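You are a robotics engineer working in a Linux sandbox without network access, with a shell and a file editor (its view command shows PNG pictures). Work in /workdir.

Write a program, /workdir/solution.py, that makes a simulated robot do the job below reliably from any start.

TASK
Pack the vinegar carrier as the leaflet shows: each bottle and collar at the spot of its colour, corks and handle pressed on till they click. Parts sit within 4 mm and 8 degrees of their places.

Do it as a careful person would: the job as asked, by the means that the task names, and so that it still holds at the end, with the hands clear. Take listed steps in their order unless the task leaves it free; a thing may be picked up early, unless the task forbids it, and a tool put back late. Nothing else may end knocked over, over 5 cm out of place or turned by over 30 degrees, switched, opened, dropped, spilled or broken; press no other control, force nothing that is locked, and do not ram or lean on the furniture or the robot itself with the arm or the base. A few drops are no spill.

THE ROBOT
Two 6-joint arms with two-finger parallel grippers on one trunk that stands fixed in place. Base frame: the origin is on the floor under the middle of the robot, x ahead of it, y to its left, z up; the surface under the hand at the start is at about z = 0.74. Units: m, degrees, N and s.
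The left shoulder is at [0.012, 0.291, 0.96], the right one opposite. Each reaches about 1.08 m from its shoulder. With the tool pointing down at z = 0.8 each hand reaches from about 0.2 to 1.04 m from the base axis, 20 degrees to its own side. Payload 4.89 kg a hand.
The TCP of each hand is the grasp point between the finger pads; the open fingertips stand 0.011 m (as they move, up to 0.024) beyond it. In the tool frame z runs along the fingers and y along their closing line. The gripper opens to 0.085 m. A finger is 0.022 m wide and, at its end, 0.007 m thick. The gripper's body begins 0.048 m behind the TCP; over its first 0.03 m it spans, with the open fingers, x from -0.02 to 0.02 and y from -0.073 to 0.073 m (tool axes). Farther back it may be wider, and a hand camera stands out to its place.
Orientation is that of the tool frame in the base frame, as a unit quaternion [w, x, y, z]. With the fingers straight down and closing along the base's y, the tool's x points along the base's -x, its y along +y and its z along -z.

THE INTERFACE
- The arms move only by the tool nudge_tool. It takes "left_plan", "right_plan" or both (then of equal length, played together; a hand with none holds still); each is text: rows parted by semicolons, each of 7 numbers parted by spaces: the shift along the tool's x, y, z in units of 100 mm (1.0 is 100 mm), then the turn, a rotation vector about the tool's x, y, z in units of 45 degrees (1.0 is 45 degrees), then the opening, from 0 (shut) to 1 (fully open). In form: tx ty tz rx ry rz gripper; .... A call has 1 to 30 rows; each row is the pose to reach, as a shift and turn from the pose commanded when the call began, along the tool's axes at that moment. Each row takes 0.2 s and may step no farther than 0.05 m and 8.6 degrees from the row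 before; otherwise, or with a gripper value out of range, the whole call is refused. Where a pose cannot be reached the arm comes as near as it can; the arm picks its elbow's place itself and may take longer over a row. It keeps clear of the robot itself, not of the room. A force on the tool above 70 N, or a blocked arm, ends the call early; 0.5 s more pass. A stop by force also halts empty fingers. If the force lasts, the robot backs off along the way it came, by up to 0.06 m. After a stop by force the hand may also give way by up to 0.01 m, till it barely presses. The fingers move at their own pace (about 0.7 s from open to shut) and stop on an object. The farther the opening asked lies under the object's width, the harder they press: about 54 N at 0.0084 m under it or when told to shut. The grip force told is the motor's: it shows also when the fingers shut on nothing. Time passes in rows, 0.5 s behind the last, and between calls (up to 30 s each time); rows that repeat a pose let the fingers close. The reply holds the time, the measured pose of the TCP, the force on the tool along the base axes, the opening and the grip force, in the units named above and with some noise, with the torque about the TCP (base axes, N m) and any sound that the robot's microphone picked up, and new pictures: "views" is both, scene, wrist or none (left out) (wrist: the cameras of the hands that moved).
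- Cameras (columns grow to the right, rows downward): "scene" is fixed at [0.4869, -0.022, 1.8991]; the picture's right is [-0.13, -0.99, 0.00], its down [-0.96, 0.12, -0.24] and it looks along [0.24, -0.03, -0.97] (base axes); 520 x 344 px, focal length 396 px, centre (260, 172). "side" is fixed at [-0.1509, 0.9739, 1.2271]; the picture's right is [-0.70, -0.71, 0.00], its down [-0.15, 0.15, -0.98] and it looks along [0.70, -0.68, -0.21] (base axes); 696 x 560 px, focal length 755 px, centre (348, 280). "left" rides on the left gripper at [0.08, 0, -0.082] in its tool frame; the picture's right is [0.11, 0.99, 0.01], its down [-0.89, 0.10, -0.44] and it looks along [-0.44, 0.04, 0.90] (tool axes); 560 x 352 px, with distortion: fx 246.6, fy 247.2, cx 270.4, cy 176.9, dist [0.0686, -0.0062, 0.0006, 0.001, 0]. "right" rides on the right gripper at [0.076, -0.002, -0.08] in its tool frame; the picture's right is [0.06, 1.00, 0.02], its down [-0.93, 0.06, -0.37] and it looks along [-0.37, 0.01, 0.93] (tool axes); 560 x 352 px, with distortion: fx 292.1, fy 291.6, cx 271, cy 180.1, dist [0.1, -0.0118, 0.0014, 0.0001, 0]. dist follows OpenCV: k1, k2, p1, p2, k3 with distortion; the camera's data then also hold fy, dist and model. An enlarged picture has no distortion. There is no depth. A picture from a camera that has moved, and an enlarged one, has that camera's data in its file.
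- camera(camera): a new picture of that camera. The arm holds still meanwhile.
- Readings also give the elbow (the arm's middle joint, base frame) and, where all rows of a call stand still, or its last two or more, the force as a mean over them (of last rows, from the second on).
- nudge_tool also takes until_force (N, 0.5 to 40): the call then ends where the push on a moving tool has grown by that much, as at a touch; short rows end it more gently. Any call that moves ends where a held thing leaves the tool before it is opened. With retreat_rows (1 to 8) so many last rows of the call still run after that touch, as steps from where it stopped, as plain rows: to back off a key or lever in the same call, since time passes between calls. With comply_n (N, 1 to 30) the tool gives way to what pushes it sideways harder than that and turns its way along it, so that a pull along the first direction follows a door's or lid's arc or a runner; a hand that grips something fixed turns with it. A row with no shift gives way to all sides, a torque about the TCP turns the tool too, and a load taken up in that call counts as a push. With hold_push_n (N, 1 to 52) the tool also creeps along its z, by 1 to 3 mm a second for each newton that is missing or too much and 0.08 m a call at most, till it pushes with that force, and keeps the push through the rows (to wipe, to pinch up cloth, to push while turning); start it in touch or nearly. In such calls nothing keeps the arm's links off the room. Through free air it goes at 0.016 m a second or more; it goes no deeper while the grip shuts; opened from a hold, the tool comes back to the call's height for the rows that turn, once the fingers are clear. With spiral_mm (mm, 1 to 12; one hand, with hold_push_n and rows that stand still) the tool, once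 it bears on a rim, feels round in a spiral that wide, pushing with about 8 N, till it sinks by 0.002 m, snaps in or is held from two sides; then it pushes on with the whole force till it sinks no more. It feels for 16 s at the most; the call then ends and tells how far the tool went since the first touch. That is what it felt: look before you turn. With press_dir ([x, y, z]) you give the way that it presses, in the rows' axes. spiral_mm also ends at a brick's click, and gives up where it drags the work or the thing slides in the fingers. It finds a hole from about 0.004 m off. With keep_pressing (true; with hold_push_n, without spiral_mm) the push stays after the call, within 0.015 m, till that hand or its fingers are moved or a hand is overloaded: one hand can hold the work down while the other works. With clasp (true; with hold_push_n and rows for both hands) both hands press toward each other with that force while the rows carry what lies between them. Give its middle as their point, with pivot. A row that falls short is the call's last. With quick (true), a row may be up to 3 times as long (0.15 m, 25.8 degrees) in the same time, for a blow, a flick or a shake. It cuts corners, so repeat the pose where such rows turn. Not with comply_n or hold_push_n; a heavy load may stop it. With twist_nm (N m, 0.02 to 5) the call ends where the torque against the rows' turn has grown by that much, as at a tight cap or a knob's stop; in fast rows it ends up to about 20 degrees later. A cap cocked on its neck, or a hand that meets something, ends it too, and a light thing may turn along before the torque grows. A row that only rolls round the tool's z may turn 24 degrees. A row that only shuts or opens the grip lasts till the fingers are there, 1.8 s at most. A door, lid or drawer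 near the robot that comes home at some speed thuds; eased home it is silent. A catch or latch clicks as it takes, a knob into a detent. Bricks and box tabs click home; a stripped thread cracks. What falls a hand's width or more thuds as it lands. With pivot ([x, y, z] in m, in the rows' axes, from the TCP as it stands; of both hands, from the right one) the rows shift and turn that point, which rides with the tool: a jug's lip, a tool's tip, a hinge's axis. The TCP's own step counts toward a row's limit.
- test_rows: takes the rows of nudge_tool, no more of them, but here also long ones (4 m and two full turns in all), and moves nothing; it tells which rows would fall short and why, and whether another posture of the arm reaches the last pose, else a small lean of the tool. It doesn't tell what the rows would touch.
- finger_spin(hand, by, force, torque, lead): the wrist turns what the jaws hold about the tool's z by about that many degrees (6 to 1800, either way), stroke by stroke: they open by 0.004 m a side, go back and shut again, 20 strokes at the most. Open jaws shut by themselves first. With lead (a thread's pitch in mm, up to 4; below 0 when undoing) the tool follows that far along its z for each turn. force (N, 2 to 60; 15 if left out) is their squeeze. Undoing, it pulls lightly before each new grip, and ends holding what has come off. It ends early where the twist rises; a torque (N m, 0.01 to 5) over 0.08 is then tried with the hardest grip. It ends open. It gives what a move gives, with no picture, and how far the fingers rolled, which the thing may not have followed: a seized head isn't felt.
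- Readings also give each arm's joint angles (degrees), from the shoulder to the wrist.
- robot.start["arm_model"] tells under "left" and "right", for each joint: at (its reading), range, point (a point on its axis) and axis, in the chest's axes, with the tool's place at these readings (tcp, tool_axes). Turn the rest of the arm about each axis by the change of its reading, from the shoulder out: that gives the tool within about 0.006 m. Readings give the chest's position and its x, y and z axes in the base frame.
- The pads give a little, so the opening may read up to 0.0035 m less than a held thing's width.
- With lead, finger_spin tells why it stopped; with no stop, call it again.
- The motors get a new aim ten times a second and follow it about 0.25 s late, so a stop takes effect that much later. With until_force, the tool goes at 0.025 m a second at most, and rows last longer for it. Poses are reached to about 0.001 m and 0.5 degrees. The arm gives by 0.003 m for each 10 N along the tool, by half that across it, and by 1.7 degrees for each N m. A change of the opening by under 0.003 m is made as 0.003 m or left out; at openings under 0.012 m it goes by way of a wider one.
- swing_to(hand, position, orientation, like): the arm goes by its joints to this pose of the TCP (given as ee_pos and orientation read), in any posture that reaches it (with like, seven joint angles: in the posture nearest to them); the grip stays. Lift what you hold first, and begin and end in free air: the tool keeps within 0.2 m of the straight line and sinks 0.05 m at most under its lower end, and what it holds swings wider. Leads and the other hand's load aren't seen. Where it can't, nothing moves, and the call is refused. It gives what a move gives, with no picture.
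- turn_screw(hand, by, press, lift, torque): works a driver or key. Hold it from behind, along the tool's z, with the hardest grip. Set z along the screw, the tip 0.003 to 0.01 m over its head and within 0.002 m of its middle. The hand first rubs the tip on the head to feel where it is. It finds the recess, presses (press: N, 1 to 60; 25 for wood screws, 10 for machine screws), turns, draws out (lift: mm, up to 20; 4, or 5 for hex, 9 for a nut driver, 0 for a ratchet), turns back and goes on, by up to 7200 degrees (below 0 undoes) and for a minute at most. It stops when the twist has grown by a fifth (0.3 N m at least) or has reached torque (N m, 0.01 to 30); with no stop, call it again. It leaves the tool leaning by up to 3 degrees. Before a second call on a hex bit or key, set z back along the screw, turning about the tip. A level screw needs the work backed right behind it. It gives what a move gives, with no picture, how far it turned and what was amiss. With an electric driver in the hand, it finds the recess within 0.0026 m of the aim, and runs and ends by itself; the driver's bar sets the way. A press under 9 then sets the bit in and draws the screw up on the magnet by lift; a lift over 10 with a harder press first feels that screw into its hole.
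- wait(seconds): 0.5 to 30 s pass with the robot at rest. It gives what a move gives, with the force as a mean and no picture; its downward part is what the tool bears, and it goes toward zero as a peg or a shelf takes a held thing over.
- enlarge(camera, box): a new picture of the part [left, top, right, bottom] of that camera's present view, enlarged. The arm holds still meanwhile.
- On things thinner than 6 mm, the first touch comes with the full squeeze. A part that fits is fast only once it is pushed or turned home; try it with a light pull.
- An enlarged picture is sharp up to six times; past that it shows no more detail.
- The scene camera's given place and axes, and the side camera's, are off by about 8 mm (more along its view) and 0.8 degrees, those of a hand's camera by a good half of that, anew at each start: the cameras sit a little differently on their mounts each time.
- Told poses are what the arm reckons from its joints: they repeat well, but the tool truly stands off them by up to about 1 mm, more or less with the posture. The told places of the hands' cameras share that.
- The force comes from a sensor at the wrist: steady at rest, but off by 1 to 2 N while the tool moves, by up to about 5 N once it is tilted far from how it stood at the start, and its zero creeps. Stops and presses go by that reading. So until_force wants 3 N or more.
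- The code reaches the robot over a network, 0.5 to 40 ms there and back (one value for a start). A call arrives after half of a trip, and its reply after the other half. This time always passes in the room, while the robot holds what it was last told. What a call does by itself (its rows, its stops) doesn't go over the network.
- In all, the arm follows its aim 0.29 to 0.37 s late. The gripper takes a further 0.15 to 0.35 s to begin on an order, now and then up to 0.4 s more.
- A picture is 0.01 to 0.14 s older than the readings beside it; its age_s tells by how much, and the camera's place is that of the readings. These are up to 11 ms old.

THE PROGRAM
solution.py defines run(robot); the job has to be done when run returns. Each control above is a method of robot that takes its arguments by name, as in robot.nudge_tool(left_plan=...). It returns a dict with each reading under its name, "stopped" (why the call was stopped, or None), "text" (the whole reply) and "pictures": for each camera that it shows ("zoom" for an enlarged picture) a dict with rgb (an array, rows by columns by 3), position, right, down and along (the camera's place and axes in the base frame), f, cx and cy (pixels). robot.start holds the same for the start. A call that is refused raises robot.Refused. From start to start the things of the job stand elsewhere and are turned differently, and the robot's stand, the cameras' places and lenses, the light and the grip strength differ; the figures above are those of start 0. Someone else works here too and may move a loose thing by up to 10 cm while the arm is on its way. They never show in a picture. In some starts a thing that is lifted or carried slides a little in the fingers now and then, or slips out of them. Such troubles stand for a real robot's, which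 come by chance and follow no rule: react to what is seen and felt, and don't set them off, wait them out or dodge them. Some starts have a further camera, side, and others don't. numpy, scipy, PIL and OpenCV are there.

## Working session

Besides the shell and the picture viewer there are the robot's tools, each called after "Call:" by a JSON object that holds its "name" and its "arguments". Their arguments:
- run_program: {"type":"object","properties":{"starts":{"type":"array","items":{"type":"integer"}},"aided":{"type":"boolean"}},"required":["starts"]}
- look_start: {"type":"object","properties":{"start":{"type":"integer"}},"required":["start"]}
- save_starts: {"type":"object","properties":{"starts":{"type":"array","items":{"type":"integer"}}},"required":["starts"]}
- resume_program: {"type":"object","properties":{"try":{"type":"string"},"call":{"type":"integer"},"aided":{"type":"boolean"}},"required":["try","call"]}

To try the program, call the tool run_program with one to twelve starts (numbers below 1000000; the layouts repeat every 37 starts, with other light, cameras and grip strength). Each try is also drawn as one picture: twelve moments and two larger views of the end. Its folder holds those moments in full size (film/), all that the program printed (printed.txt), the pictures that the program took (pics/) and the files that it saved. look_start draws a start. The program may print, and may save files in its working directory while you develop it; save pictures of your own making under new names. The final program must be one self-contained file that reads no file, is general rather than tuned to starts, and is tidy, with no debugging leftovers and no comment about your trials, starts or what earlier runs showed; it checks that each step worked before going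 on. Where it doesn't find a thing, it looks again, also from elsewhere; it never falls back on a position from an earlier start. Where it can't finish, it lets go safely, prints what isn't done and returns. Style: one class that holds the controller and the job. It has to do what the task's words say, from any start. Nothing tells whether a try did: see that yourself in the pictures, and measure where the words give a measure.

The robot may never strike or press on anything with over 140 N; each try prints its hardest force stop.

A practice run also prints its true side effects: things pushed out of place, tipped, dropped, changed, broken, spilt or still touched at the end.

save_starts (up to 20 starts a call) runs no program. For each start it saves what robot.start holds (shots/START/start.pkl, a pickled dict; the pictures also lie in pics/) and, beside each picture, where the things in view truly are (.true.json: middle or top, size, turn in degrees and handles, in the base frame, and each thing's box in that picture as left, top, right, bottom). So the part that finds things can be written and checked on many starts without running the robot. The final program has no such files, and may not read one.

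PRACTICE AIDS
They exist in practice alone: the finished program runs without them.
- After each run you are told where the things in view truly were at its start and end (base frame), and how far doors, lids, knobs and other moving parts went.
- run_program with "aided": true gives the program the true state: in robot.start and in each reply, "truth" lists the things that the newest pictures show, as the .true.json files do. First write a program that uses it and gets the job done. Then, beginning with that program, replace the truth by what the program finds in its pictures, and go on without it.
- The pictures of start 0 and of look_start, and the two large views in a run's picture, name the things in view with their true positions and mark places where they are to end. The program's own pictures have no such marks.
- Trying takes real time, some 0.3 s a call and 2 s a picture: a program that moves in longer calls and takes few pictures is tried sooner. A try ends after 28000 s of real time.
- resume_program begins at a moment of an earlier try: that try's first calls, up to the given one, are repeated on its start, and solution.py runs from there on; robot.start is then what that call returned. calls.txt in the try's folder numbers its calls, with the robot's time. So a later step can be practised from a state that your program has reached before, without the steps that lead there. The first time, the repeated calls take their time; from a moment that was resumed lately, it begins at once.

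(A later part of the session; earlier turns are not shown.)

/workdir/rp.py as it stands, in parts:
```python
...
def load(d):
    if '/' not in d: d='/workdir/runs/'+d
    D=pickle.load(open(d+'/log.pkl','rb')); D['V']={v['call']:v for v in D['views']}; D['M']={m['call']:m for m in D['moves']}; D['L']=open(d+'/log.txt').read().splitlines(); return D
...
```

```bash
cd /workdir && sed -n 1,400p src/e_job.py
```

```text
# ---------------------------------------------------------------- the job

# Where each kind is gripped: its width there, and the height of the fingertips over its foot.
GRIPS = {"carrier": (12 * MM, 170 * MM), "bottle": (25 * MM, 145 * MM), "collar": (33 * MM, 3.5 * MM),
         "cork": (30 * MM, 13 * MM), "handle": (24 * MM, 3.5 * MM)}
GRIP_ROOM = 0.016   # how much wider than a thing the fingers open


class Packer:
    """Drives the robot and does the job. A step that fails raises RuntimeError and is tried again."""

    def __init__(self, robot):
        self.robot, self.now = robot, robot.start
        self.table = 0.74
        self.scene = self.make_camera("scene")
        self.hands = [self.make_hand("left", 1), self.make_hand("right", -1)]
        self.carrier, self.handle = make_thing("carrier"), make_thing("handle")
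        self.bottles, self.collars = ([make_thing(kind, colour) for colour in COLOURS]
                                      for kind in ("bottle", "collar"))
        self.corks = [make_thing("cork") for _ in COLOURS]
        for bottle, collar, cork in zip(self.bottles, self.collars, self.corks):
            bottle.base, collar.base, cork.base = self.carrier, bottle, bottle
        self.handle.base = self.carrier
        self.parts = [*self.bottles, *self.collars, *self.corks, self.handle]
        self.things = [make_thing("leaflet"), self.carrier, *self.bottles, self.handle, make_thing("rack"),
                       *self.collars, *self.corks]
        self.front = self.order = None
        self.on_table = [told_pose(robot.start, hand.name)[:3, 3] for hand in self.hands]
        self.clicks = 0

    def make_camera(self, name):
        return SimpleNamespace(name=name, lens=make_view(self.robot.start["pictures"][name]),
                               mount=np.eye(4), bias=np.zeros(3), calibrated=False)

    def make_hand(self, name, side):
        hand = self.make_camera(name)
        hand.side, hand.foot = side, np.array([0.06, 0.42 * side, 0.96])
        hand.aim, hand.opening = told_pose(self.now, name), FULL_OPENING
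        hand.rig = inverse(hand.aim) @ hand.lens.pose
        hand.rest = tool_pose((0.32, 0.04 + 0.46 * side, 1.12), 0)
        hand.held = hand.grip = None
        return hand

    # ------------------------------------------------------------ moving

    def tool(self, hand):
        return shifted(told_pose(self.now, hand.name), hand.bias)

    def play(self, hand, poses, **options):
        """One call of rows. The commanded pose is reckoned along and drawn toward the readings."""
        steps = [inverse(hand.aim) @ pose for pose in poses]
        rows = [[*(step[:3, 3] * 10), *(turn_of(step) / 45), hand.opening / FULL_OPENING] for step in steps]
        plan = "; ".join(" ".join(f"{value:.5f}" for value in row) for row in rows)
        self.now = self.robot.nudge_tool(**{f"{hand.name}_plan": plan}, **options)
        self.clicks += sum(str(self.now.get("heard")).count(sound) for sound in ("snap", "click"))
        aim, told = poses[-1], self.tool(hand)
        if self.now["stopped"] or "hold_push_n" in options:
            aim = at_height(aim, told[2, 3])
        shift, turn = told[:3, 3] - aim[:3, 3], turn_of(told @ inverse(aim))
        gain = 1 if length(shift) > 0.005 or length(turn) > 2 else 0.25
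        hand.aim = shifted(turned_in_place(aim, gain * turn), gain * shift)
        return bool(self.now["stopped"])

    def move(self, hand, *goals, pace=0.04, **options):
        """Moves straight through the goals; tells whether it was stopped on the way."""
        poses = []
        for goal in goals:
            poses += rows_to(hand, poses[-1] if poses else hand.aim, goal, pace)
        while poses:
            far_round = any(length(turn_of(inverse(hand.aim) @ pose)) > 170 for pose in poses[20:30])
            count = 20 if far_round else 30
            if self.play(hand, poses[:count], **options):
                return True
            poses = poses[count:]
        return False

    def go(self, hand, *goals, pace=0.04):
        if self.move(hand, *goals, pace=pace):
            raise RuntimeError(self.now["stopped"])

    def lower(self, hand, z, force, pace=0.004):
        """Goes down to a height or to a touch; tells how far over that height it ends."""
        self.move(hand, at_height(hand.aim, z), pace=pace, until_force=force)
        return self.tool(hand)[2, 3] - z

    def rise(self, hand):
        if hand.aim[2, 3] < self.table + TRAVEL - 0.01:
            self.go(hand, at_height(hand.aim, self.table + TRAVEL))

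    def park(self, hand):
        if apart(hand.aim, hand.rest) > 0.02:
            self.rise(hand)
            self.go(hand, hand.rest)

    def hover(self, hand, tool, height=TRAVEL):
        """Brings the hand over a pose, clear of everything, with the other one out of the way."""
        for other in self.hands:
            if other is not hand:
                self.park(other)
        self.rise(hand)
        self.go(hand, at_height(tool, self.table + height))

    def set_fingers(self, hand, opening):
        """Tells the opening and the grip force that result."""
        hand.opening = float(np.clip(opening, 0, FULL_OPENING))
        self.play(hand, [hand.aim] * 3)
        return self.now[f"{hand.name}_opening"], self.now[f"{hand.name}_grip_force"]

    # ------------------------------------------------------------ what stands where

    def others(self, *things):
        """The things whose places are known, but for these."""
        return [other for other in self.things if (self.carrier if other.seated else other).known
                and not any(other is thing for thing in things)]

    def obstacles(self, *things, above=-1.0):
        """Points on all things but these."""
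        points = np.vstack([apply(other.pose, np.vstack([other.model.edges[::2, :3], other.model.skin]) * other.scale)
                            for other in self.others(*things)] + [[(9, 9, 9)]])
        return points[points[:, 2] > self.table + above]

    def room(self, points, *things, above=-1.0):
        """Level distance from each point to the nearest thing but these."""
        return cKDTree(self.obstacles(*things, above=above)[:, :2]).query(points[..., :2])[0]

    def over_table(self, points):
        """The table is known to lie between the things on it and the places where it was felt."""
        known = np.array(self.on_table + [thing.pose[:3, 3] for thing in self.others()])
        sides = ConvexHull(known[:, :2]).equations
        return (points[..., :2] @ sides[:, :2].T + sides[:, 2]).max(-1) < 0.04

    def put(self, thing, pose):
        """Notes a thing's pose; what sits on it goes along."""
        for part in self.parts:
            if part.seated and part.base is thing:
                self.put(part, pose @ inverse(thing.pose) @ part.pose)
        thing.pose, thing.known = pose, True

    def place_of(self, part):
        """The pose in which a part is to end."""
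        if part.kind == "bottle":
            seat = ((self.order.index(part.colour) - 1) * CELL_PITCH, 0, FLOOR)
        else:
            seat = (0, 0, {"collar": COLLAR_SEAT, "cork": BOTTLE_HEIGHT - CORK_STEM, "handle": POST_TOP}[part.kind])
        return pose_of(apply(part.base.pose, np.array(seat) * part.scale), (0, 0, heading_of(self.carrier.pose)))

    # ------------------------------------------------------------ looking

    def look(self, camera, points=None):
        """A view from the camera, enlarged around the points if there are any."""
        pose, blinds = shifted(camera.lens.pose, camera.bias), []
        if camera is not self.scene:
            pose = self.tool(camera) @ camera.rig @ camera.mount
            blinds = placed(finger_bodies(self.now[f"{camera.name}_opening"]), self.tool(camera))
            if camera.held:
                camera.held.pose = self.tool(camera) @ camera.grip
        if points is None:
            picture = self.robot.camera(camera=camera.name)["pictures"][camera.name]
        else:
            size = camera.lens.size
            pixels = project(camera.lens, points, pose).clip(0, size)
            half = size / 2 * np.clip(((np.ptp(pixels, axis=0) + 16) / size).max(), 0.2, 0.98)
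            middle = ((pixels.min(0) + pixels.max(0)) / 2).clip(half, size - half)
            box = [int(round(value)) for value in (*(middle - half), *(middle + half))]
            picture = self.robot.enlarge(camera=camera.name, box=box)["pictures"]["zoom"]
        return make_view(picture, camera.mount, camera.bias, blinds)

    def look_at(self, camera, thing, pose, doubt):
        """An enlarged view of the thing; of a packed bottle, only its neck."""
        corners = thing.model.corners
        if thing.kind == "bottle" and thing.done:
            corners = corners[corners[:, 2] > 0.1]
        corners = apply(pose, corners * thing.scale)
        return self.look(camera, np.vstack([corners + offset for offset in disc(doubt, doubt)]))

    def measure(self, camera, thing, doubt, guess=None):
        """Finds the thing within `doubt` of where it is thought to be; tells whether it is there."""
        guess = thing.pose if guess is None else guess
        view = self.look_at(camera, thing, guess, doubt)
        bodies = bodies_of(self.others(thing))
        unsized = thing.pose is None and thing.kind in ("leaflet", "rack", "carrier")
        slack = (5, 5, 0, 0, 0, 0 if thing.model.round else 3, unsized)
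        reaches = (3, 2, 1.2, 0.8, 0.6) if camera.calibrated else (5, 4, 3, 2, 1.5, 1, 0.8)
        results = []
        for scale in np.arange(0.92, 1.09, 0.02) if unsized else [thing.scale]:
            _, pose = search(view, thing.model, guess, scale, doubt, max(MM, doubt / 10), 300 * doubt, bodies)
            results.append(fit([copy(view)], thing.model, pose, scale, slack, bodies, reaches,
                               loose_mount=not camera.calibrated))
        result = best_of(results)
        there = result.support > (0.4 if camera is self.scene else 0.5) and result.share > 0.2
        if there:
            self.put(thing, result.pose)
            for other in [thing] + self.parts * (thing is self.carrier):
                other.scale = result.scale
        return there

    def spot(self, camera, view=None):
        """Looks all over one picture for the things whose places aren't known."""
        view = view or self.look(camera)
        for thing in self.things:
            if thing.known or thing.seated:
                continue
            for guess in sightings(view, thing, np.array([0.8, 0, self.table]), 0.62, bodies_of(self.others()))[:3]:
                if guess.merit > 0.3 and self.confirm(camera, thing, guess):
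                    break
        green, yellow = self.bottles[1:]
        if all(bottle.known and not bottle.seated for bottle in (green, yellow)) and green.hue < yellow.hue:
            green.pose, green.hue, yellow.pose, yellow.hue = yellow.pose, yellow.hue, green.pose, green.hue

    def confirm(self, camera, thing, guess):
        pose = guess.pose
        if thing is self.carrier and self.order and abs(wrapped(heading_of(pose) - heading_of(thing.pose))) > 90:
            pose = turned_in_place(pose, (0, 0, 180))
        thing.hue = guess.hue
        return self.measure(camera, thing, 0.015, pose)

    def review(self, hand):
        """Checks in one picture that the loose things under the hand still stand where they did."""
        view = self.look(hand)
        for thing in [self.carrier, *self.parts]:
            if not thing.known or thing.seated or thing is hand.held or apart(thing.pose, hand.aim) > 0.25:
                continue
            bodies = bodies_of(self.others(thing))
            if visible_edges(view, thing.model, thing.pose, thing.scale, bodies).share < 0.7:
                continue
            _, pose = search(view, thing.model, thing.pose, thing.scale, 0.016, 0.002, 2, bodies)
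            result = fit([view], thing.model, pose, thing.scale, (5, 5, 0, 0, 0, 0, 0), bodies)
            if result.support < 0.5:
                thing.known = self.measure(hand, thing, 0.02)
            elif apart(result.pose, thing.pose) > 0.004:
                self.put(thing, result.pose)
        if not all(thing.known for thing in [self.carrier, *self.parts]):
            self.spot(hand, view)

    def find(self, thing):
        """Looks for a missing thing: from the scene camera, then from the hands all over the table."""
        if thing.known:
            return
        for hand in self.hands:
            self.park(hand)
        self.spot(self.scene)
        near = next((other.pose[:3, 3] for other in (thing, self.carrier) if other.pose is not None), (0.7, 0, 0))
        places = sorted(grid((0.55, 0.8), (-0.35, -0.1, 0.15, 0.4)), key=lambda place: length((place - near)[:2]))
        for place, turn in [(near, 0), (near, 120), (near, -120)] + [(place, 0) for place in places]:
            if thing.known:
                return
            hand = self.nearest_hand(place)
            self.hover(hand, self.lookout(hand, place, bearing(place - hand.foot) + turn), TRAVEL + 0.05)
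            self.spot(hand)
        if not thing.known:
            raise RuntimeError(f"the {thing.name} is not to be seen")

    def nearest_hand(self, place):
        return min(self.hands, key=lambda hand: length((place - hand.foot)[:2]))

    def lookout(self, hand, place, heading):
        """A pose for looking that the arm can take, as near as may be to the one asked for."""
        out = (place - hand.foot) * (1, 1, 0)
        tool = tool_pose(hand.foot + unit(out) * min(length(out), EASY_REACH + 0.05), heading)
        twist = arm_for(hand, tool).twist
        return turned_in_place(tool, (0, 0, np.clip(twist, -155, 155) - twist))

    # ------------------------------------------------------------ getting ready

    def feel_table(self, hand):
        """Touches the table at a free place; tells its height."""
        places = grid(np.arange(0.48, 0.8, 0.02), np.arange(-0.3, 0.3, 0.02))
        room = self.room(places).clip(max=0.05) + self.room(places, above=0.04).clip(max=0.13)
        cost = length(places - (0.5, 0.1 * hand.side, 0)) - 10 * room
        for _ in range(3):
            place = places[cost.argmin()]
            hand.opening = 0.0
            self.hover(hand, tool_pose(place, 0))
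            self.go(hand, tool_pose(place + (0, 0, self.table + tip_reach(0) + 0.03), 0))
            touched = self.lower(hand, self.table + tip_reach(0) - 0.03, 4, pace=0.0025) > 0.004
            height = self.tool(hand)[2, 3] - tip_reach(0)
            self.rise(hand)
            if touched and height < self.table + 0.02:
                self.on_table.append(place)
                return height
            cost[places[:, 0] < place[0] + 0.05] = np.inf
        raise RuntimeError("the table was not felt")

    def calibrate(self, hand):
        """Measures the table's height, the camera's mount, the kit's size and the carrier's pose."""
        first = not any(other.calibrated for other in self.hands)
        rise = np.array([0, 0, self.feel_table(hand) - self.table])
        if first:
            self.shift_scene(rise)
        else:
            hand.bias, hand.aim = hand.bias - rise, shifted(hand.aim, -rise)
        hand.opening = FULL_OPENING
        carrier, views = self.carrier, []
        self.hover(hand, self.lookout(hand, carrier.pose[:3, 3], bearing(carrier.pose[:3, 3] - hand.foot)))
        seen = carrier.pose
        if not self.measure(hand, carrier, 0.04):
            carrier.known = False
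            raise RuntimeError("the carrier is not where it was seen")
        yaw, stations = heading_of(carrier.pose), []
        for turn, ahead, aside, height in ((90, -0.08, 0, 0), (-90, -0.08, 0, 0), (0, 0.02, 0.06, 0.06),
                                           (180, 0.02, 0.06, 0.02)):
            place = carrier.pose[:3, 3] + ahead * toward(yaw + turn) + aside * toward(yaw + turn + 90)
            stations.append((self.lookout(hand, place, yaw + turn), TRAVEL + height))
        for tool, height in sorted(stations, key=lambda station: arm_for(hand, station[0]).twist):
            self.hover(hand, tool, height)
            views.append(self.look_at(hand, carrier, carrier.pose, 0.015))
        bodies = bodies_of(self.others(carrier))
        result = fit(views, carrier.model, carrier.pose, carrier.scale, (10, 10, 0, 0, 0, 3, 3 if first else 0.05),
                     bodies, (12, 10, 8, 6, 4, 3, 2, 1.5, 1.2, 1, 0.8), loose_mount=True)
        if result.support < 0.6:
            raise RuntimeError("the views of the carrier do not agree")
        if first:
            self.shift_scene(result.pose[:3, 3] - seen[:3, 3])
        hand.mount, hand.calibrated, carrier.pose = hand.mount @ result.mount, True, result.pose
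        for thing in [carrier, *self.parts]:
            thing.scale = result.scale
        self.read_spots(views)

    def shift_scene(self, shift):
        """Corrects the scene camera, and all that it has seen, by what a hand has measured."""
        self.table += shift[2]
        self.scene.bias = self.scene.bias + shift
        for thing in self.others():
            thing.pose = shifted(thing.pose, shift)

    def read_spots(self, views):
        for view in views:
            votes = spot_votes(view, self.carrier, bodies_of(self.others(self.carrier)))
            ranked = sorted(votes, key=votes.get, reverse=True)
            if ranked and votes[ranked[0]] > max(0.5, votes[ranked[1]] + 0.15):
                self.front, self.order = ranked[0]

    def seek_spots(self):
        """Looks at the carrier's walls from further places until the spots are read."""
        middle, yaw = self.carrier.pose[:3, 3], heading_of(self.carrier.pose)
        for turn in (90, -90, 55, -55, 125, -125):
            if self.order:
                return
            place = middle - 0.14 * toward(yaw + turn)
            hand = self.nearest_hand(place)
            self.hover(hand, self.lookout(hand, place, yaw + turn))
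            if self.measure(hand, self.carrier, 0.01):
                self.read_spots([self.look_at(hand, self.carrier, self.carrier.pose, 0.005)])
        if not self.order:
            raise RuntimeError("the coloured spots could not be read")

    # ------------------------------------------------------------ planning

    def grasps(self, thing, hand, lean):
        """Poses of the TCP that grip the thing where it stands."""
        _, tips = np.array(GRIPS[thing.kind]) * thing.scale
        yaw, tools = heading_of(thing.pose), []
        if thing.kind == "carrier":
            options = [(end * POST_AT * thing.scale, yaw + turn) for end in (-1, 1) for turn in (-90, 90)]
        elif thing.kind == "handle":
            along = POST_AT * thing.scale - hand.rig[0, 3] + 0.008     # one hole is then under the camera
            options = [(-along, yaw), (along, yaw + 180)]
        else:
            options = [(0, yaw + turn) for turn in range(0, 360, 15)]
        for along, heading in options:
            tool = tool_pose(apply(thing.pose, (along, 0, tips + 0.011 * np.sin(np.radians(lean)))), heading)
            ways = [bearing(tool[:3, 3] - hand.foot)] if thing.kind == "handle" else []
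            for way in [heading, heading + 180, *ways] if lean else [0]:
                tools.append(leaned(tool, way, lean) @ pose_of((0, 0, -tip_reach(0))))
        return tools

    def delivery(self, hand, part, grip):
        """The pose of the TCP that puts the part in its place, the fingers across the carrier; or None."""
        place, tools = self.place_of(part), []
        for turn in (0, 180):
            spin = turn - (heading_of(inverse(grip)) if part.model.round else 0)
            tool = place @ pose_of(turn=(0, 0, spin)) @ inverse(grip)
            if reaches(hand, tool) and reaches(hand, shifted(tool, (0, 0, 0.08))):
                tools.append(tool)
        posts = self.obstacles(part, above=0.197 * part.scale)
        tools = [tool for tool in tools if tilt_of(tool) > 172 or clearance(hand, tool, 0.045, posts) > 0.004]
        return min(tools, key=lambda tool: abs(arm_for(hand, tool).twist), default=None)

    def choose_grasp(self, thing, hands, deliver):
        """The hand and pose that grip the thing with most room and least lean; or None."""
        opening = GRIPS[thing.kind][0] * thing.scale + GRIP_ROOM
        obstacles = self.obstacles(thing)
        for lean in (0, 8, 16, 24, 32):
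            options = []
            for hand in hands:
                for tool in self.grasps(thing, hand, lean):
                    if not (reaches(hand, tool) and reaches(hand, shifted(tool, (0, 0, 0.06)))):
                        continue
                    if deliver and self.delivery(hand, thing, inverse(tool) @ thing.pose) is None:
                        continue
                    gap = clearance(hand, tool, opening, obstacles)
                    if gap > 0.004:
                        cost = abs(arm_for(hand, tool).twist) / 150 + apart(tool, hand.aim) + 0.02 / min(gap, 0.025)
                        options.append((cost, hand, tool))
            if options:
                return min(options, key=lambda option: option[0])[1:]
        return None
```

```bash
cd /workdir && sed -n 401,750p src/e_job.py; cat debug_tail.py
```

```text
    def shared(self, points):
        """Whether both hands reach the points with ease."""
        return np.all([length((points - hand.foot)[..., :2]) < EASY_REACH for hand in self.hands], axis=0)

    def free_place(self, thing):
        """The nearest pose on the table where the thing has room and both hands reach it."""
        model, offsets = thing.model, disc(0.6, 0.015)
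        rim = grid(*(np.linspace(-half, half, int(half / 0.012) + 2) for half in model.half[:2] * thing.scale))
        work = grid((-CELL_PITCH, CELL_PITCH) if thing is self.carrier else (0,), (0,))
        best = (np.inf, None)
        for turn in (0,) if model.round else (0, -12, 12, -24, 24, -50, 50, 90):
            pose = pose_of((*thing.pose[:2, 3], self.table), (0, 0, heading_of(thing.pose) + turn))
            shifts = offsets[self.shared(apply(pose, work) + offsets[:, None] + (0.015, 0, 0)).all(1)]
            shifts = shifts[self.over_table(apply(pose, rim) + shifts[:, None]).all(1)]
            points = apply(pose, rim) + shifts[:, None]
            gap = np.minimum(self.room(points, thing).min(1), self.room(points, thing, above=0.04).min(1) - 0.012)
            cost = length(shifts) + (turn / 90) ** 2 + 150 * (0.05 - gap).clip(min=0) ** 2
            cost[gap < 0.012] = np.inf
            for index in np.argsort(cost):
                if cost[index] >= best[0]:
                    break
                goal = shifted(pose, shifts[index])
                swept = np.vstack([apply(step, rim) for step in between(thing.pose, goal, 0.015)])
                if thing is not self.carrier or self.room(swept, thing, above=0.04).min() > 0.01:
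                    best = (cost[index], goal)
        if best[1] is None:
            raise RuntimeError(f"there is no free place for the {thing.name}")
        return best[1]

    def bottle_way(self, hand, end):
        """A corner by way of which the held bottle gets to a place around all tall things,
        the way's cost, and the least gap on it."""
        bottle = hand.held
        start, end = (hand.aim @ hand.grip)[:3, 3] * (1, 1, 0), end * (1, 1, 0)
        corners = (start + end) / 2 + disc(0.32, 0.02)
        ways = np.concatenate([np.linspace(start, corners, 25), np.linspace(corners, end, 25)])
        steps = length(np.diff(ways, axis=0))
        gaps = self.room(ways[1:], bottle, above=0.04) - BOTTLE_RADIUS * bottle.scale
        out = length((ways[1:] - hand.foot)[..., :2])
        limit = max(EASY_REACH, out[0].max())
        strain = 300 * ((out - limit).clip(min=0) + (0.35 - out).clip(min=0))
        costs = (steps * (1 + 30 * np.exp(-gaps / 0.007) + strain)).sum(0)
        best = costs.argmin()
        return corners[best], costs[best], gaps[:, best].min()

    # ------------------------------------------------------------ taking and carrying

    def pick(self, thing, deliver):
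        """Takes the thing from the table; tells the hand, or None if no grip suits."""
        hands = [hand for hand in self.hands if hand.calibrated]
        for _ in range(4):
            self.find(thing)
            choice = self.choose_grasp(thing, hands, deliver)
            if choice is None:
                return None
            hand, tool = choice
            hand.opening = GRIPS[thing.kind][0] * thing.scale + GRIP_ROOM
            self.hover(hand, tool)
            thing.known = self.measure(hand, thing, 0.025)
            self.review(hand)
            choice = self.choose_grasp(thing, [hand], deliver) if thing.known else None
            if choice and self.close_in(hand, thing, inverse(choice[1]) @ thing.pose):
                self.grip(hand, thing)
                return hand
        raise RuntimeError(f"the {thing.name} could not be reached")

    def close_in(self, hand, thing, grip):
        """Brings the open fingers around the thing, with a last look from just over it."""
        top = (2 * thing.model.half[2] - GRIPS[thing.kind][1]) * thing.scale
        seen = thing.pose
        self.hover(hand, seen @ inverse(grip))
        self.go(hand, shifted(seen @ inverse(grip), (0, 0, top + 0.025)))
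        if not self.measure(hand, thing, 0.008) or apart(seen, thing.pose) > 0.006:
            self.rise(hand)
            return False
        tool = thing.pose @ inverse(grip)
        self.go(hand, shifted(tool, (0, 0, top + 0.006)))
        if self.lower(hand, tool[2, 3], 6) > 0.002:
            self.rise(hand)
            return False
        return True

    def grip(self, hand, thing):
        """Shuts the fingers on the thing: hard, but only lightly on a thin collar."""
        width = GRIPS[thing.kind][0] * thing.scale
        if thing.kind == "collar":
            for squeeze in (1.6 * MM, 2.4 * MM, 3.2 * MM):
                opening, force = self.set_fingers(hand, width - squeeze)
                if force > 3:
                    break
                self.set_fingers(hand, width + 0.004)
        else:
            opening, force = self.set_fingers(hand, 0)
        if force < 3 or abs(opening - width) > 0.005:
            self.set_fingers(hand, width + GRIP_ROOM)
            raise RuntimeError(f"the fingers missed the {thing.name}")
        grip = inverse(self.tool(hand)) @ thing.pose
        pinched = apply(inverse(grip), (0, 0, tip_reach(0)))
        if thing.kind != "carrier":
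            grip = shifted(grip, (0, -apply(grip, pinched * (0, 0, 1))[1], 0))
        hand.held, hand.grip = thing, grip

    def still_holds(self, hand):
        width = GRIPS[hand.held.kind][0] * hand.held.scale
        return self.now[f"{hand.name}_opening"] > width - 0.006 and self.now[f"{hand.name}_grip_force"] > 1.5

    def check_grip(self, hand):
        """Measures how the held thing sits in the fingers."""
        thing = hand.held
        if not self.still_holds(hand):
            raise RuntimeError(f"the {thing.name} has left the fingers")
        tool = self.tool(hand)
        view = self.look_at(hand, thing, tool @ hand.grip, 0.008)
        result = fit([view], thing.model, tool @ hand.grip, thing.scale, (2, 0.3, 0.3, 0.3, 3, 0, 0),
                     reaches=(4, 3, 2, 1.2, 0.8, 0.6), axes=tool[:3, :3])
        if result.support < 0.4:
            raise RuntimeError(f"the {thing.name} sits askew in the fingers")
        hand.grip = inverse(tool) @ result.pose

    def carry(self, hand, tool):
        """Carries the held thing to over a pose of the TCP: small things high, tall things low."""
        thing = hand.held
        if thing.kind not in ("bottle", "carrier"):
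            self.hover(hand, tool)
            return
        lift, corners = 0.045, []
        if thing.kind == "bottle":
            corner, _, gap = self.bottle_way(hand, (tool @ hand.grip)[:3, 3])
            corners = [shifted(hand.aim, corner - (hand.aim @ hand.grip)[:3, 3])]
            if gap < 0.002:
                lift, corners = PEG_TOP * thing.scale + 0.015, []
        height = hand.aim[2, 3] - (hand.aim @ hand.grip)[2, 3] + self.table + lift
        height = max(height, hand.aim[2, 3])
        self.go(hand, *[at_height(pose, height) for pose in (hand.aim, *corners, tool)], pace=0.025)

    def release(self, hand):
        thing, hand.held = hand.held, None
        thing.pose = self.tool(hand) @ hand.grip
        self.set_fingers(hand, GRIPS[thing.kind][0] * thing.scale + GRIP_ROOM)
        self.rise(hand)

    def set_down(self, hand):
        """Stands the held thing on a free place that both hands reach."""
        thing = hand.held
        thing.pose = self.tool(hand) @ hand.grip
        place = self.free_place(thing)
        if thing.model.round:
            tool = place @ inverse(hand.grip)
            options = [place @ pose_of(turn=(0, 0, turn - arm_for(hand, tool).twist)) for turn in range(-90, 91, 30)]
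            place = max(options, key=lambda pose: clearance(hand, pose @ inverse(hand.grip), 0.05, self.obstacles(thing)))
        tool = place @ inverse(hand.grip)
        self.carry(hand, tool)
        self.go(hand, shifted(tool, (0, 0, 0.035)))
        if self.lower(hand, tool[2, 3] - 0.004, 4) > 0.012:
            self.go(hand, shifted(tool, (0, 0, 0.045)))
            raise RuntimeError(f"something lies under the {thing.name}")
        self.release(hand)
        thing.known = self.measure(hand, thing, 0.015, place)

    def bring_near(self, thing):
        self.find(thing)
        self.free_place(thing)
        hand = self.pick(thing, deliver=False)
        if hand is None:
            raise RuntimeError(f"no grip reaches the {thing.name}")
        self.set_down(hand)

    # ------------------------------------------------------------ packing

    def line_up(self, hand, part, offset):
        """The pose of the TCP that holds the part off its place by an offset in the carrier's axes."""
        tool = self.delivery(hand, part, hand.grip)
        if tool is None:
            raise RuntimeError(f"this grip does not get the {part.name} to its place")
        return shifted(tool, self.carrier.pose[:3, :3] @ offset)

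    def locate(self, hand, thing):
        """Measures the carrier, or a bottle in it, anew."""
        if not self.measure(hand, thing, 0.008):
            self.carrier.known = False
            self.spot(hand)
            raise RuntimeError(f"the {thing.name} is not where it was")

    def enter_bottle(self, hand, bottle):
        """Brings the bottle in over a long wall, between the posts."""
        inward = -0.003 * (self.order.index(bottle.colour) - 1)
        over = (WALL - FLOOR) * bottle.scale + 0.012
        doors = [np.array([inward, side * 0.075 * bottle.scale, over]) for side in (-1, 1)]
        door = min(doors, key=lambda offset: self.bottle_way(hand, apply(self.place_of(bottle), offset))[1])
        self.carry(hand, self.line_up(hand, bottle, door))
        door[2] = max(over, hand.aim[2, 3] - self.line_up(hand, bottle, (0, 0, 0))[2, 3])
        self.go(hand, self.line_up(hand, bottle, door))
        self.check_grip(hand)
        self.locate(hand, self.carrier)
        way = [self.line_up(hand, bottle, offset)
               for offset in (door, door * (1, 0, 1), (inward, 0, over), (0, 0, over - 0.004))]
        self.go(hand, *way, pace=0.015)
        return way

    def enter_neck(self, hand, part):
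        """Brings a collar or a cork to just over its bottle's mouth."""
        mouth = (BOTTLE_HEIGHT - COLLAR_SEAT if part.kind == "collar" else CORK_STEM) * part.scale
        self.carry(hand, self.line_up(hand, part, (0, 0, 0)))
        self.check_grip(hand)
        self.locate(hand, part.base)
        self.go(hand, self.line_up(hand, part, (0, 0, mouth + 0.035)))
        self.locate(hand, part.base)
        self.check_grip(hand)
        way = [hand.aim, self.line_up(hand, part, (0, 0, mouth + 0.004))]
        self.thread(hand, way[1])
        return way

    def thread(self, hand, over):
        """From just over a rim, feels for the spot at which the held part goes past it."""
        for offset in disc(3.2 * MM, 1.3 * MM):
            self.go(hand, at_height(hand.aim, max(hand.aim[2, 3], over[2, 3])), shifted(over, offset), pace=0.015)
            if self.lower(hand, over[2, 3] - 0.011, 4, pace=0.0012) < 0.002:
                return
        self.rise(hand)
        raise RuntimeError(f"the {hand.held.name} does not go on")

    def enter_handle(self, hand, handle):
        """Brings the handle to just over the pegs, after a look at them from beside it."""
        over = self.line_up(hand, handle, (0, 0, 0))
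        stations = [over @ pose_of((0.03, side * 0.1, 0)) for side in (-1, 1)]
        self.carry(hand, min(stations, key=lambda tool: apart(tool, hand.aim)))
        self.check_grip(hand)
        self.locate(hand, self.carrier)
        over = self.line_up(hand, handle, (0, 0, (PEG_TOP - POST_TOP) * handle.scale + 0.004))
        way = [at_height(over, hand.aim[2, 3]), over]
        self.go(hand, way[0], pace=0.02)
        self.thread(hand, over)
        return way

    def seat(self, hand, part):
        """Puts the held part in its place and lets go."""
        enter = {"bottle": self.enter_bottle, "handle": self.enter_handle}.get(part.kind, self.enter_neck)
        way = enter(hand, part)
        home = self.line_up(hand, part, (0, 0, 0))[2, 3]
        self.clicks = 0
        short = self.lower(hand, home - 0.003, {"bottle": 5, "collar": 4}.get(part.kind, 10), pace=0.003) - 0.003
        if short > 0.006:
            self.go(hand, *way[::-1], pace=0.015)
            raise RuntimeError(f"the {part.name} stopped {short / MM:.0f} mm over its place")
        self.release(hand)
        part.pose, part.seated = self.place_of(part), True
        within = inverse(self.carrier.pose) @ part.pose
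        self.carrier.model.cargo = self.carrier.model.cargo + placed(part.model.solids, pose_of(within[:3, 3] / part.scale))

    def press(self, part):
        """Presses a cork or the handle with the shut fingertips until it clicks."""
        top = 2 * part.model.half[2] * part.scale
        grip = inverse(tool_pose((0, 0, top + tip_reach(0)), 0))
        hands = [hand for hand in self.hands if self.delivery(hand, part, grip) is not None]
        if not hands:
            raise RuntimeError(f"the {part.name} is out of reach")
        hand = min(hands, key=lambda hand: apart(hand.aim, part.pose))
        hand.opening = 0.0
        self.hover(hand, self.delivery(hand, part, grip))
        for along in (0, 0) if part.kind == "cork" else (0, -0.075, 0.075):
            tool = self.delivery(hand, part, grip) @ pose_of((along * part.scale, 0, 0))
            self.go(hand, shifted(tool, (0, 0, 0.012)))
            if self.lower(hand, tool[2, 3] - 0.008, 5) < 0.004:
                self.rise(hand)
                raise RuntimeError(f"the {part.name} was not felt in its place")
            self.play(hand, [hand.aim] * 8, hold_push_n=52)
            self.go(hand, shifted(tool, (0, 0, 0.012)))
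            if self.clicks:
                break
        self.rise(hand)
        if not self.clicks:
            raise RuntimeError(f"the {part.name} did not click")

    def pack(self, part):
        hand = next((hand for hand in self.hands if hand.held), None)
        if not part.seated:
            if hand is None:
                self.find(self.carrier)
                hand = self.pick(part, deliver=True)
            if hand is None:
                self.bring_near(part)
                hand = self.pick(part, deliver=True)
            if hand is None:
                raise RuntimeError(f"no grip gets the {part.name} to its place")
            self.seat(hand, part)
            if not self.measure(hand, part, 0.005) or apart(part.pose, self.place_of(part)) > 0.004:
                print(f"{part.name} not seen in place")
        if part.kind in ("cork", "handle") and not self.clicks:
            self.press(part)
        part.done = True

    def recover(self, give_up):
        """After a failed step: notes a lost load, and sets down one that won't go in."""
        for hand in self.hands:
            if hand.held:
                self.set_fingers(hand, hand.opening)
                if not self.still_holds(hand):
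                    hand.held.known = False
                    self.release(hand)
                elif give_up or not self.carrier.known:
                    self.set_down(hand)

    def persist(self, step, *arguments):
        for attempt in range(6):
            try:
                if attempt:
                    self.recover(give_up=attempt == 3)
                return step(*arguments)
            except RuntimeError as trouble:
                print(f"Trying again: {trouble}")
        raise RuntimeError("a step keeps failing")

    def prepare(self):
        self.find(self.carrier)
        first = self.nearest_hand(self.carrier.pose[:3, 3])
        if not first.calibrated:
            self.calibrate(first)
        for part in self.parts:
            self.find(part)
        if not self.shared(apply(self.carrier.pose, grid((-CELL_PITCH, CELL_PITCH), (0,)))).all():
            self.bring_near(self.carrier)
            self.find(self.carrier)
        for hand in self.hands:
            if not hand.calibrated:
                self.calibrate(hand)
        self.seek_spots()

    def run(self):
        try:
            self.persist(self.prepare)
            bottles = sorted(self.bottles, key=lambda bottle: apart(bottle.pose, self.carrier.pose))
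            for part in bottles + self.parts[3:]:
                self.persist(self.pack, part)
        except (RuntimeError, self.robot.Refused) as trouble:
            print(f"Stopping: {trouble}")
        try:
            self.recover(give_up=True)
            for hand in self.hands:
                self.park(hand)
        except (RuntimeError, self.robot.Refused) as trouble:
            print(f"The hands are not clear: {trouble}")
        left = [part.name for part in self.parts if not part.done]
        print(f"Not done: {', '.join(left)}." if left else "The carrier is packed.")


def run(robot):
    Packer(robot).run()


# ======================= development only
import pickle, time, traceback
np.set_printoptions(precision=1, suppress=True, linewidth=200)
_fit = fit
_last = {}
def fit(views, *a, **k):
    r = _fit(views, *a, **k); _last.update(r=r, views=views, args=a); return r
_best_of = best_of
def best_of(results):
    r = _best_of(results); _last['r'] = r; return r
_make_view = make_view
def make_view(picture, *a, **k):
    v = _make_view(picture, *a, **k); v.picture = picture; return v
_N = {'red bottle': 'rasp', 'green bottle': 'tarr', 'yellow bottle': 'honey', 'red collar': 'red neck', 'green collar': 'green neck', 'yellow collar': 'yellow neck'}
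class Debug(Packer):
    def __init__(s, robot):
        s.f = open('log.txt', 'w'); s.moves = []; s.views = []; s.n = 0; s.calls = 0; s.truth = []; s.seen = {}
        for name in ('camera', 'enlarge', 'nudge_tool'):
            def wrap(fn):
                def g(**k):
                    r = fn(**k); s.calls += 1
                    if r.get('pictures') and r.get('truth') is not None: s.truth = r['truth']; s.watch()
                    return r
                return g
            setattr(robot, name, wrap(getattr(robot, name)))
        super().__init__(robot)
    def watch(s):
        held = [apply(s.tool(h) @ h.grip, h.held.model.middle * h.held.scale) for h in s.hands if h.held]
        for x in s.truth:
            c = np.array(x['centre']); old = s.seen.setdefault(x['name'], [])
            d = min([length(c - o) for o in old], default=0)
            if d > 0.004 and len(old) >= (3 if 'cork' in x['name'] else 1) and not any(length(c - h) < 0.01 for h in held) and not any(t.known and length(c - apply(t.pose, t.model.middle * t.scale)) < 0.004 for t in s.things):
                s.log('** moved', x['name'], c * 1000, 'by %.0f' % (d * 1000), 'tilt', x.get('tilt'))
            if d > 0.004 or not old: old.append(c)
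    def log(s, *a):
        print('%3d %5.1f' % (s.calls, s.now['clock']), *a, file=s.f, flush=True)
    def err(s, t, pose):
        T = [x for x in s.truth if _N.get(t.name, t.name) in x['name']]
        if not T: return ''
        c = apply(pose, t.model.middle * t.scale); x = min(T, key=lambda x: length(c - x['centre']))
        return 'err %s tilt %s' % ((c - x['centre']) * 1000, x.get('tilt')) + ('' if t.model.round else ' yaw %.1f' % wrapped(heading_of(pose) - x['yaw'], 180))
    def draw(s, tag):
        r = _last['r']
        for k, v in enumerate(_last['views']):
            im = (v.rgb * 1.3).clip(0, 255).astype(np.uint8).copy()
            if len(r.shown) == len(_last['views']):
                e = r.shown[k]; ok = e.clear * (np.abs(e.off) < np.maximum(0.0006 * e.density, 1)) > 0.5
                for p, o in zip(e.pixels, ok): cv2.circle(im, (int(p[0] * 16), int(p[1] * 16)), 20, (0, 255, 255) if o else (255, 0, 255), -1, cv2.LINE_AA, 4)
            cv2.imwrite('m%03d_%s%s.jpg' % (s.calls, tag.replace(' ', '_'), k or ''), im[..., ::-1])
    def look(s, camera, points=None):
        v = super().look(camera, points)
        p = dict(v.picture); p['rgb'] = cv2.imencode('.png', np.asarray(p['rgb']))[1]
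        s.views.append(dict(call=s.calls, cam=camera.name, pic=p, mount=camera.mount, bias=camera.bias, truth=s.truth, table=s.table,
                            tool=None if camera is s.scene else s.tool(camera), opening=s.now.get(camera.name + '_opening'), grip=getattr(camera, 'grip', None),
                            things=[(t.name, t.pose, t.scale, t.known, t.seated) for t in s.things]))
        return v
    def play(s, hand, poses, **o):
        before = hand.aim; r = super().play(hand, poses, **o); n = s.now; h = hand.name
        s.moves.append(dict(call=s.calls, hand=h, step=inverse(before) @ poses[-1], told=s.tool(hand), goal=poses[-1], rows=len(poses), stopped=n['stopped'], o=o, held=hand.held and hand.held.kind, force=n[h + '_wrist_force']))
        t = s.tool(hand)
        s.log('  move', h[0], len(poses), t[:3, 3] * 1000, 'off', (t - poses[-1])[:3, 3] * 1000, turn_of(t @ inverse(poses[-1])), 'F', n[h + '_wrist_force'], 'op %.1f/%.1f g %.0f' % (n[h + '_opening'] * 1000, hand.opening * 1000, n[h + '_grip_force']), o or '', n.get('heard') or '',
              (n['stopped'] or '')[:150].replace('the force on the tool changed by as much as was asked', 'touch').split('; the comm')[0], 'REACH' if 'reach' in n['text'] else '')
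        return r
    def measure(s, camera, thing, doubt, guess=None):
        g = thing.pose if guess is None else guess
        ok = super().measure(camera, thing, doubt, guess); r = _last['r']
        s.log('measure', camera.name, thing.name, ok, 'sup %.2f sh %.2f' % (r.support, r.share), r.pose[:3, 3] * 1000, 'd', (r.pose - g)[:2, 3] * 1000, s.err(thing, r.pose)); s.draw(thing.name)
        return ok
    def check_grip(s, hand):
        g = hand.grip; _last.clear()
        try: return super().check_grip(hand)
        finally:
            if _last:
                r = _last['r']; t = hand.held; m = t.model.middle * t.scale; G = inverse(s.tool(hand)) @ r.pose
                s.log('grip', t.name, 'sup %.2f sh %.2f' % (r.support, r.share), apply(G, m) * 1000, 'd', (apply(G, m) - apply(g, m)) * 1000, turn_of(G @ inverse(g)), s.err(t, r.pose)); s.draw('held ' + t.name)
    def calibrate(s, hand):
        try: super().calibrate(hand)
        finally:
            r = _last['r']; s.draw('calib')
            s.log('calib', hand.name, 'sup %.2f' % r.support, 'scale %.4f' % r.scale, r.mount[:3, 3] * 1000, turn_of(r.mount), 'table %.4f' % s.table, hand.bias * 1000, s.scene.bias * 1000, s.front, s.order, s.err(s.carrier, r.pose))
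    def pack(s, part):
        s.log('== pack', part.name)
        try: super().pack(part)
        except RuntimeError as e: s.log('!! ', e); raise
    def bring_near(s, thing):
        s.log('== bring', thing.name); print('bring', thing.name); super().bring_near(thing)
def run(robot):
    d = Debug(robot)
    try: d.run()
    except Exception: traceback.print_exc()
    print('calls', d.calls, 'clock', d.now['clock'], 'cpu %.0f' % time.process_time())
    pickle.dump(dict(moves=d.moves, views=d.views), open('log.pkl', 'wb'))
```

View /workdir/v/a.png

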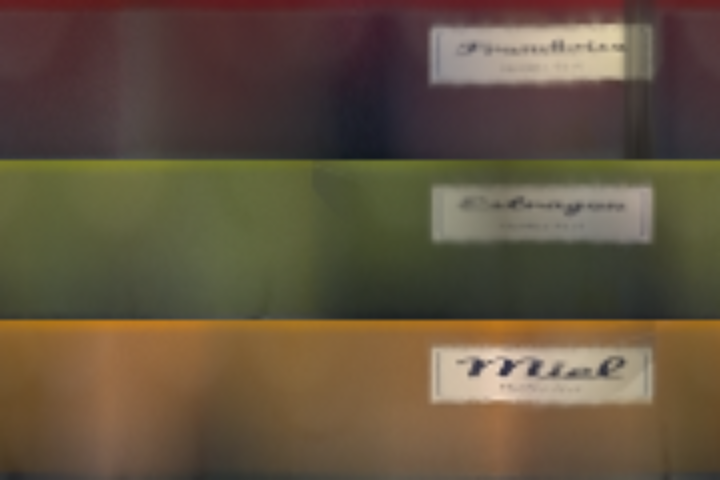

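View /workdir/start0/pics/000_scene.png

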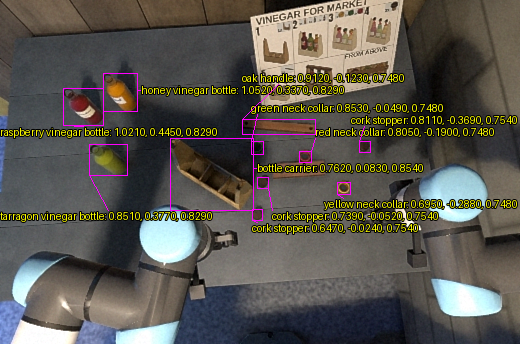

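```bash
cd /workdir && ls v runs | head -100; ls runs/011_start3 | head -30; cat t8.py rp.py lg.sh ed.py
```

```text
runs:
002_start0
003_start8
004_start16
005_start16
006_start16
007_start16
008_start0
008_start1
008_start10
008_start13
008_start14
008_start17
008_start3
008_start4
008_start6
008_start7
009_start0
009_start16
009_start4
010_start0
010_start16
010_start4
011_start1
011_start10
011_start11
011_start12
011_start2
011_start3
011_start4
011_start5
011_start6
011_start7
011_start8
011_start9
012_start12
013_start2
014_start10
015_start0
016_start0

v:
a.png
b.png
m0.png
m18.png
m9.png
side.png
calls.txt
film
film.png
log.pkl
log.txt
m004_leaflet.jpg
m005_carrier.jpg
m006_red_bottle.jpg
m007_green_bottle.jpg
m008_yellow_bottle.jpg
m009_handle.jpg
m010_rack.jpg
m011_red_collar.jpg
m012_green_collar.jpg
m013_yellow_collar.jpg
m014_cork.jpg
m015_cork.jpg
m016_cork.jpg
m022_carrier.jpg
m030_calib.jpg
m030_calib1.jpg
m030_calib2.jpg
m030_calib3.jpg
m037_carrier.jpg
m045_calib.jpg
m045_calib1.jpg
m045_calib2.jpg
m045_calib3.jpg
m047_red_bottle.jpg
m051_red_bottle.jpg
from rp import *
acc=np.zeros((40,180,3)); W=np.zeros((40,180,1))+1e-6; ims=[]
for name,key in(('red','rasp'),('green','tarr'),('yellow','honey')):
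  acc[:]=0; W[:]=1e-6
  for d in runs('011'):
    D=load(d)
    for l in D['L']:
        m=re.search(r'^ *(\d+).*measure (left|right) %s bottle True sup (\S+) sh (\S+) \[([^]]*)\]'%name,l)
        if m:
            v=D['V'][int(m[1])]; p=np.array(m[5].split(),float)*MM; s=v['things'][1][2]
            if p[2]>v['table']+.004: continue
            x=[x for x in v['truth'] if key in x['name']][0]; w=view_of(v); P=pose_of(p,(0,0,x['yaw']))
            pts=apply(P,np.array([ring(.026,z*.003,count=180)[:,:3] for z in range(40)])*s); out=ring(1,0,count=180)[:,:3]@P[:3,:3].T
            f=((out*unit((w.pose[:3,3]-pts[0])*(1,1,0))).sum(1)-.4).clip(min=0)[None,:,None]; acc+=f*sample(w.rgb,project(w,pts)); W+=f
  ims.append((acc/W)[::-1].copy()); a=acc/W; r=a.min(2)/a.max(2)
  print(name,np.flatnonzero(r[21:30].mean(0)>.5)[[0,-1]]*2,np.flatnonzero(r[:,125:145].mean(1)>.5)*3)
cv2.imwrite('v/a.png',cv2.resize(np.vstack(ims).astype(np.uint8),None,fx=4,fy=4)[...,::-1])
"""offline replay helpers"""
import pickle,glob,re
exec(open('/workdir/final.py').read())
np.set_printoptions(precision=2,suppress=True,linewidth=200)
def runs(tag): return sorted(glob.glob(f'/workdir/runs/{tag}_start*'),key=lambda d:int(d.split('start')[1]))
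def load(d):
    if '/' not in d: d='/workdir/runs/'+d
    D=pickle.load(open(d+'/log.pkl','rb')); D['V']={v['call']:v for v in D['views']}; D['M']={m['call']:m for m in D['moves']}; D['L']=open(d+'/log.txt').read().splitlines(); return D
def view_of(v):
    p=dict(v['pic']); p['rgb']=cv2.imdecode(p['rgb'],1)
    return make_view(p,v['mount'],v['bias'],[] if v['tool'] is None else placed(finger_bodies(v['opening']),v['tool']))
def things_of(v):
    T=[]
    for n,p,s,k,se in v['things']:
        t=make_thing(n.split()[-1], n.split()[0] if ' ' in n else None); t.pose,t.scale,t.known,t.seated=p,s,k,se; T.append(t)
    return T
#!/bin/sh
# lg.sh run from to
awk -v a=$2 -v b=$3 '$1>=a && $1<=b' /workdir/runs/$1/log.txt | sed 's/^ *//; s/ off \[[^]]*\] \[[^]]*\]//; s/stopped in row/row/; s/(left hand)//; s/(right hand)//; s/{.until_force.: /uf/; s/\[ */[/g; s/,//g; s/move //; s/measure /M /' | tr -s ' ' | cut -d' ' -f1,3- | cut -c1-150
def sub(path, *pairs):
    s=open(path).read()
    for a,b in zip(pairs[::2],pairs[1::2]):
        if s.count(a)!=1: print('!!! count',s.count(a),repr(a[:70]))
        s=s.replace(a,b)
    open(path,'w').write(s)
def cut(path, start, end, new):
    s=open(path).read(); a=s.index(start); b=s.index(end,a+1) if end else len(s)
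    open(path,'w').write(s[:a]+new+s[b:])
```

View /workdir/runs/011_start3/m004_leaflet.jpg

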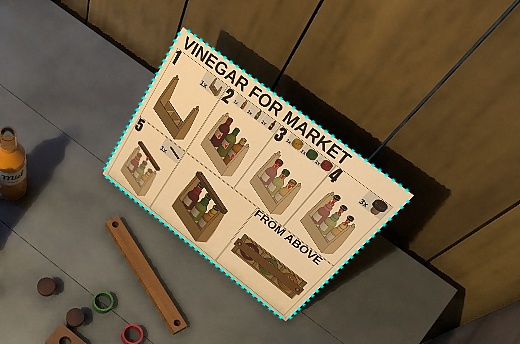

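```bash
cd /workdir && ls shots/3 shots/3/pics; python3 -c "
import json,glob
for f in glob.glob('shots/3/pics/*scene*.true.json'):
    for x in json.load(open(f)) if isinstance(json.load(open(f)),list) else json.load(open(f)).items(): print(x)
"; cat start0/pics/000_scene.json | head -c 1500
```

```text
shots/3:
pics
start.pkl

shots/3/pics:
000_left.json
000_left.png
000_left.true.json
000_right.json
000_right.png
000_right.true.json
000_scene.json
000_scene.png
000_scene.true.json
000_side.json
000_side.png
000_side.true.json
('time_s', 0.0)
('things', [{'name': 'bottle carrier', 'centre': [0.57, 0.102, 0.861], 'size': [0.217, 0.071, 0.234], 'yaw': 22.0, 'tilt': 0, 'foot_top_z': [0.744, 0.978], 'box': [187, 97, 240, 189]}, {'name': 'raspberry vinegar bottle', 'centre': [0.617, 0.21, 0.835], 'size': [0.055, 0.055, 0.182], 'yaw': 108.0, 'tilt': 0, 'foot_top_z': [0.744, 0.926], 'box': [192, 98, 214, 134]}, {'name': 'red neck collar', 'centre': [0.721, -0.181, 0.753], 'size': [0.035, 0.035, 0.017], 'yaw': 23.0, 'tilt': 0, 'foot_top_z': [0.744, 0.761], 'box': [304, 176, 315, 188]}, {'name': 'tarragon vinegar bottle', 'centre': [0.692, 0.456, 0.835], 'size': [0.055, 0.055, 0.182], 'yaw': -41.0, 'tilt': 0, 'foot_top_z': [0.744, 0.926], 'box': [158, 34, 183, 76]}, {'name': 'green neck collar', 'centre': [0.728, -0.106, 0.753], 'size': [0.035, 0.035, 0.017], 'yaw': 10.0, 'tilt': 0, 'foot_top_z': [0.744, 0.761], 'box': [289, 159, 300, 171]}, {'name': 'honey vinegar bottle', 'centre': [0.774, 0.161, 0.835], 'size': [0.055, 0.055, 0.182], 'yaw': -32.0, 'tilt': 0, 'foot_top_z': [0.744, 0.926], 'box': [238, 75, 256, 113]}, {'name': 'yellow neck collar', 'centre': [0.616, -0.34, 0.753], 'size': [0.035, 0.035, 0.017], 'yaw': -177.0, 'tilt': 0, 'foot_top_z': [0.744, 0.761], 'box': [318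, 234, 330, 246]}, {'name': 'cork stopper', 'centre': [0.672, -0.094, 0.759], 'size': [0.031, 0.031, 0.03], 'yaw': -129.0, 'tilt': 0, 'foot_top_z': [0.744, 0.774], 'box': [276, 168, 285, 178]}, {'name': 'cork stopper', 'centre': [0.522, -0.218, 0.759], 'size': [0.031, 0.031, 0.03], 'yaw': -178.0, 'tilt': 0, 'foot_top_z': [0.744, 0.774], 'box': [271, 228, 281, 238]}, {'name': 'cork stopper', 'centre': [0.677, -0.022, 0.759], 'size': [0.031, 0.031, 0.03], 'yaw': 160.0, 'tilt': 0, 'foot_top_z': [0.744, 0.774], 'box': [261, 152, 271, 162]}, {'name': 'oak handle', 'centre': [0.817, -0.123, 0.753], 'size': [0.23, 0.025, 0.017], 'yaw': -107.0, 'tilt': 0, 'foot_top_z': [0.744, 0.761], 'box': [296, 121, 338, 182]}])
{"position": [0.4869, -0.022, 1.8991], "right": [-0.1252, -0.9921, 0.0], "down": [-0.9622, 0.1214, -0.2439], "along": [0.242, -0.0305, -0.9698], "f": 395.5, "cx": 260.0, "cy": 172.0, "age_s": 0.075}
```

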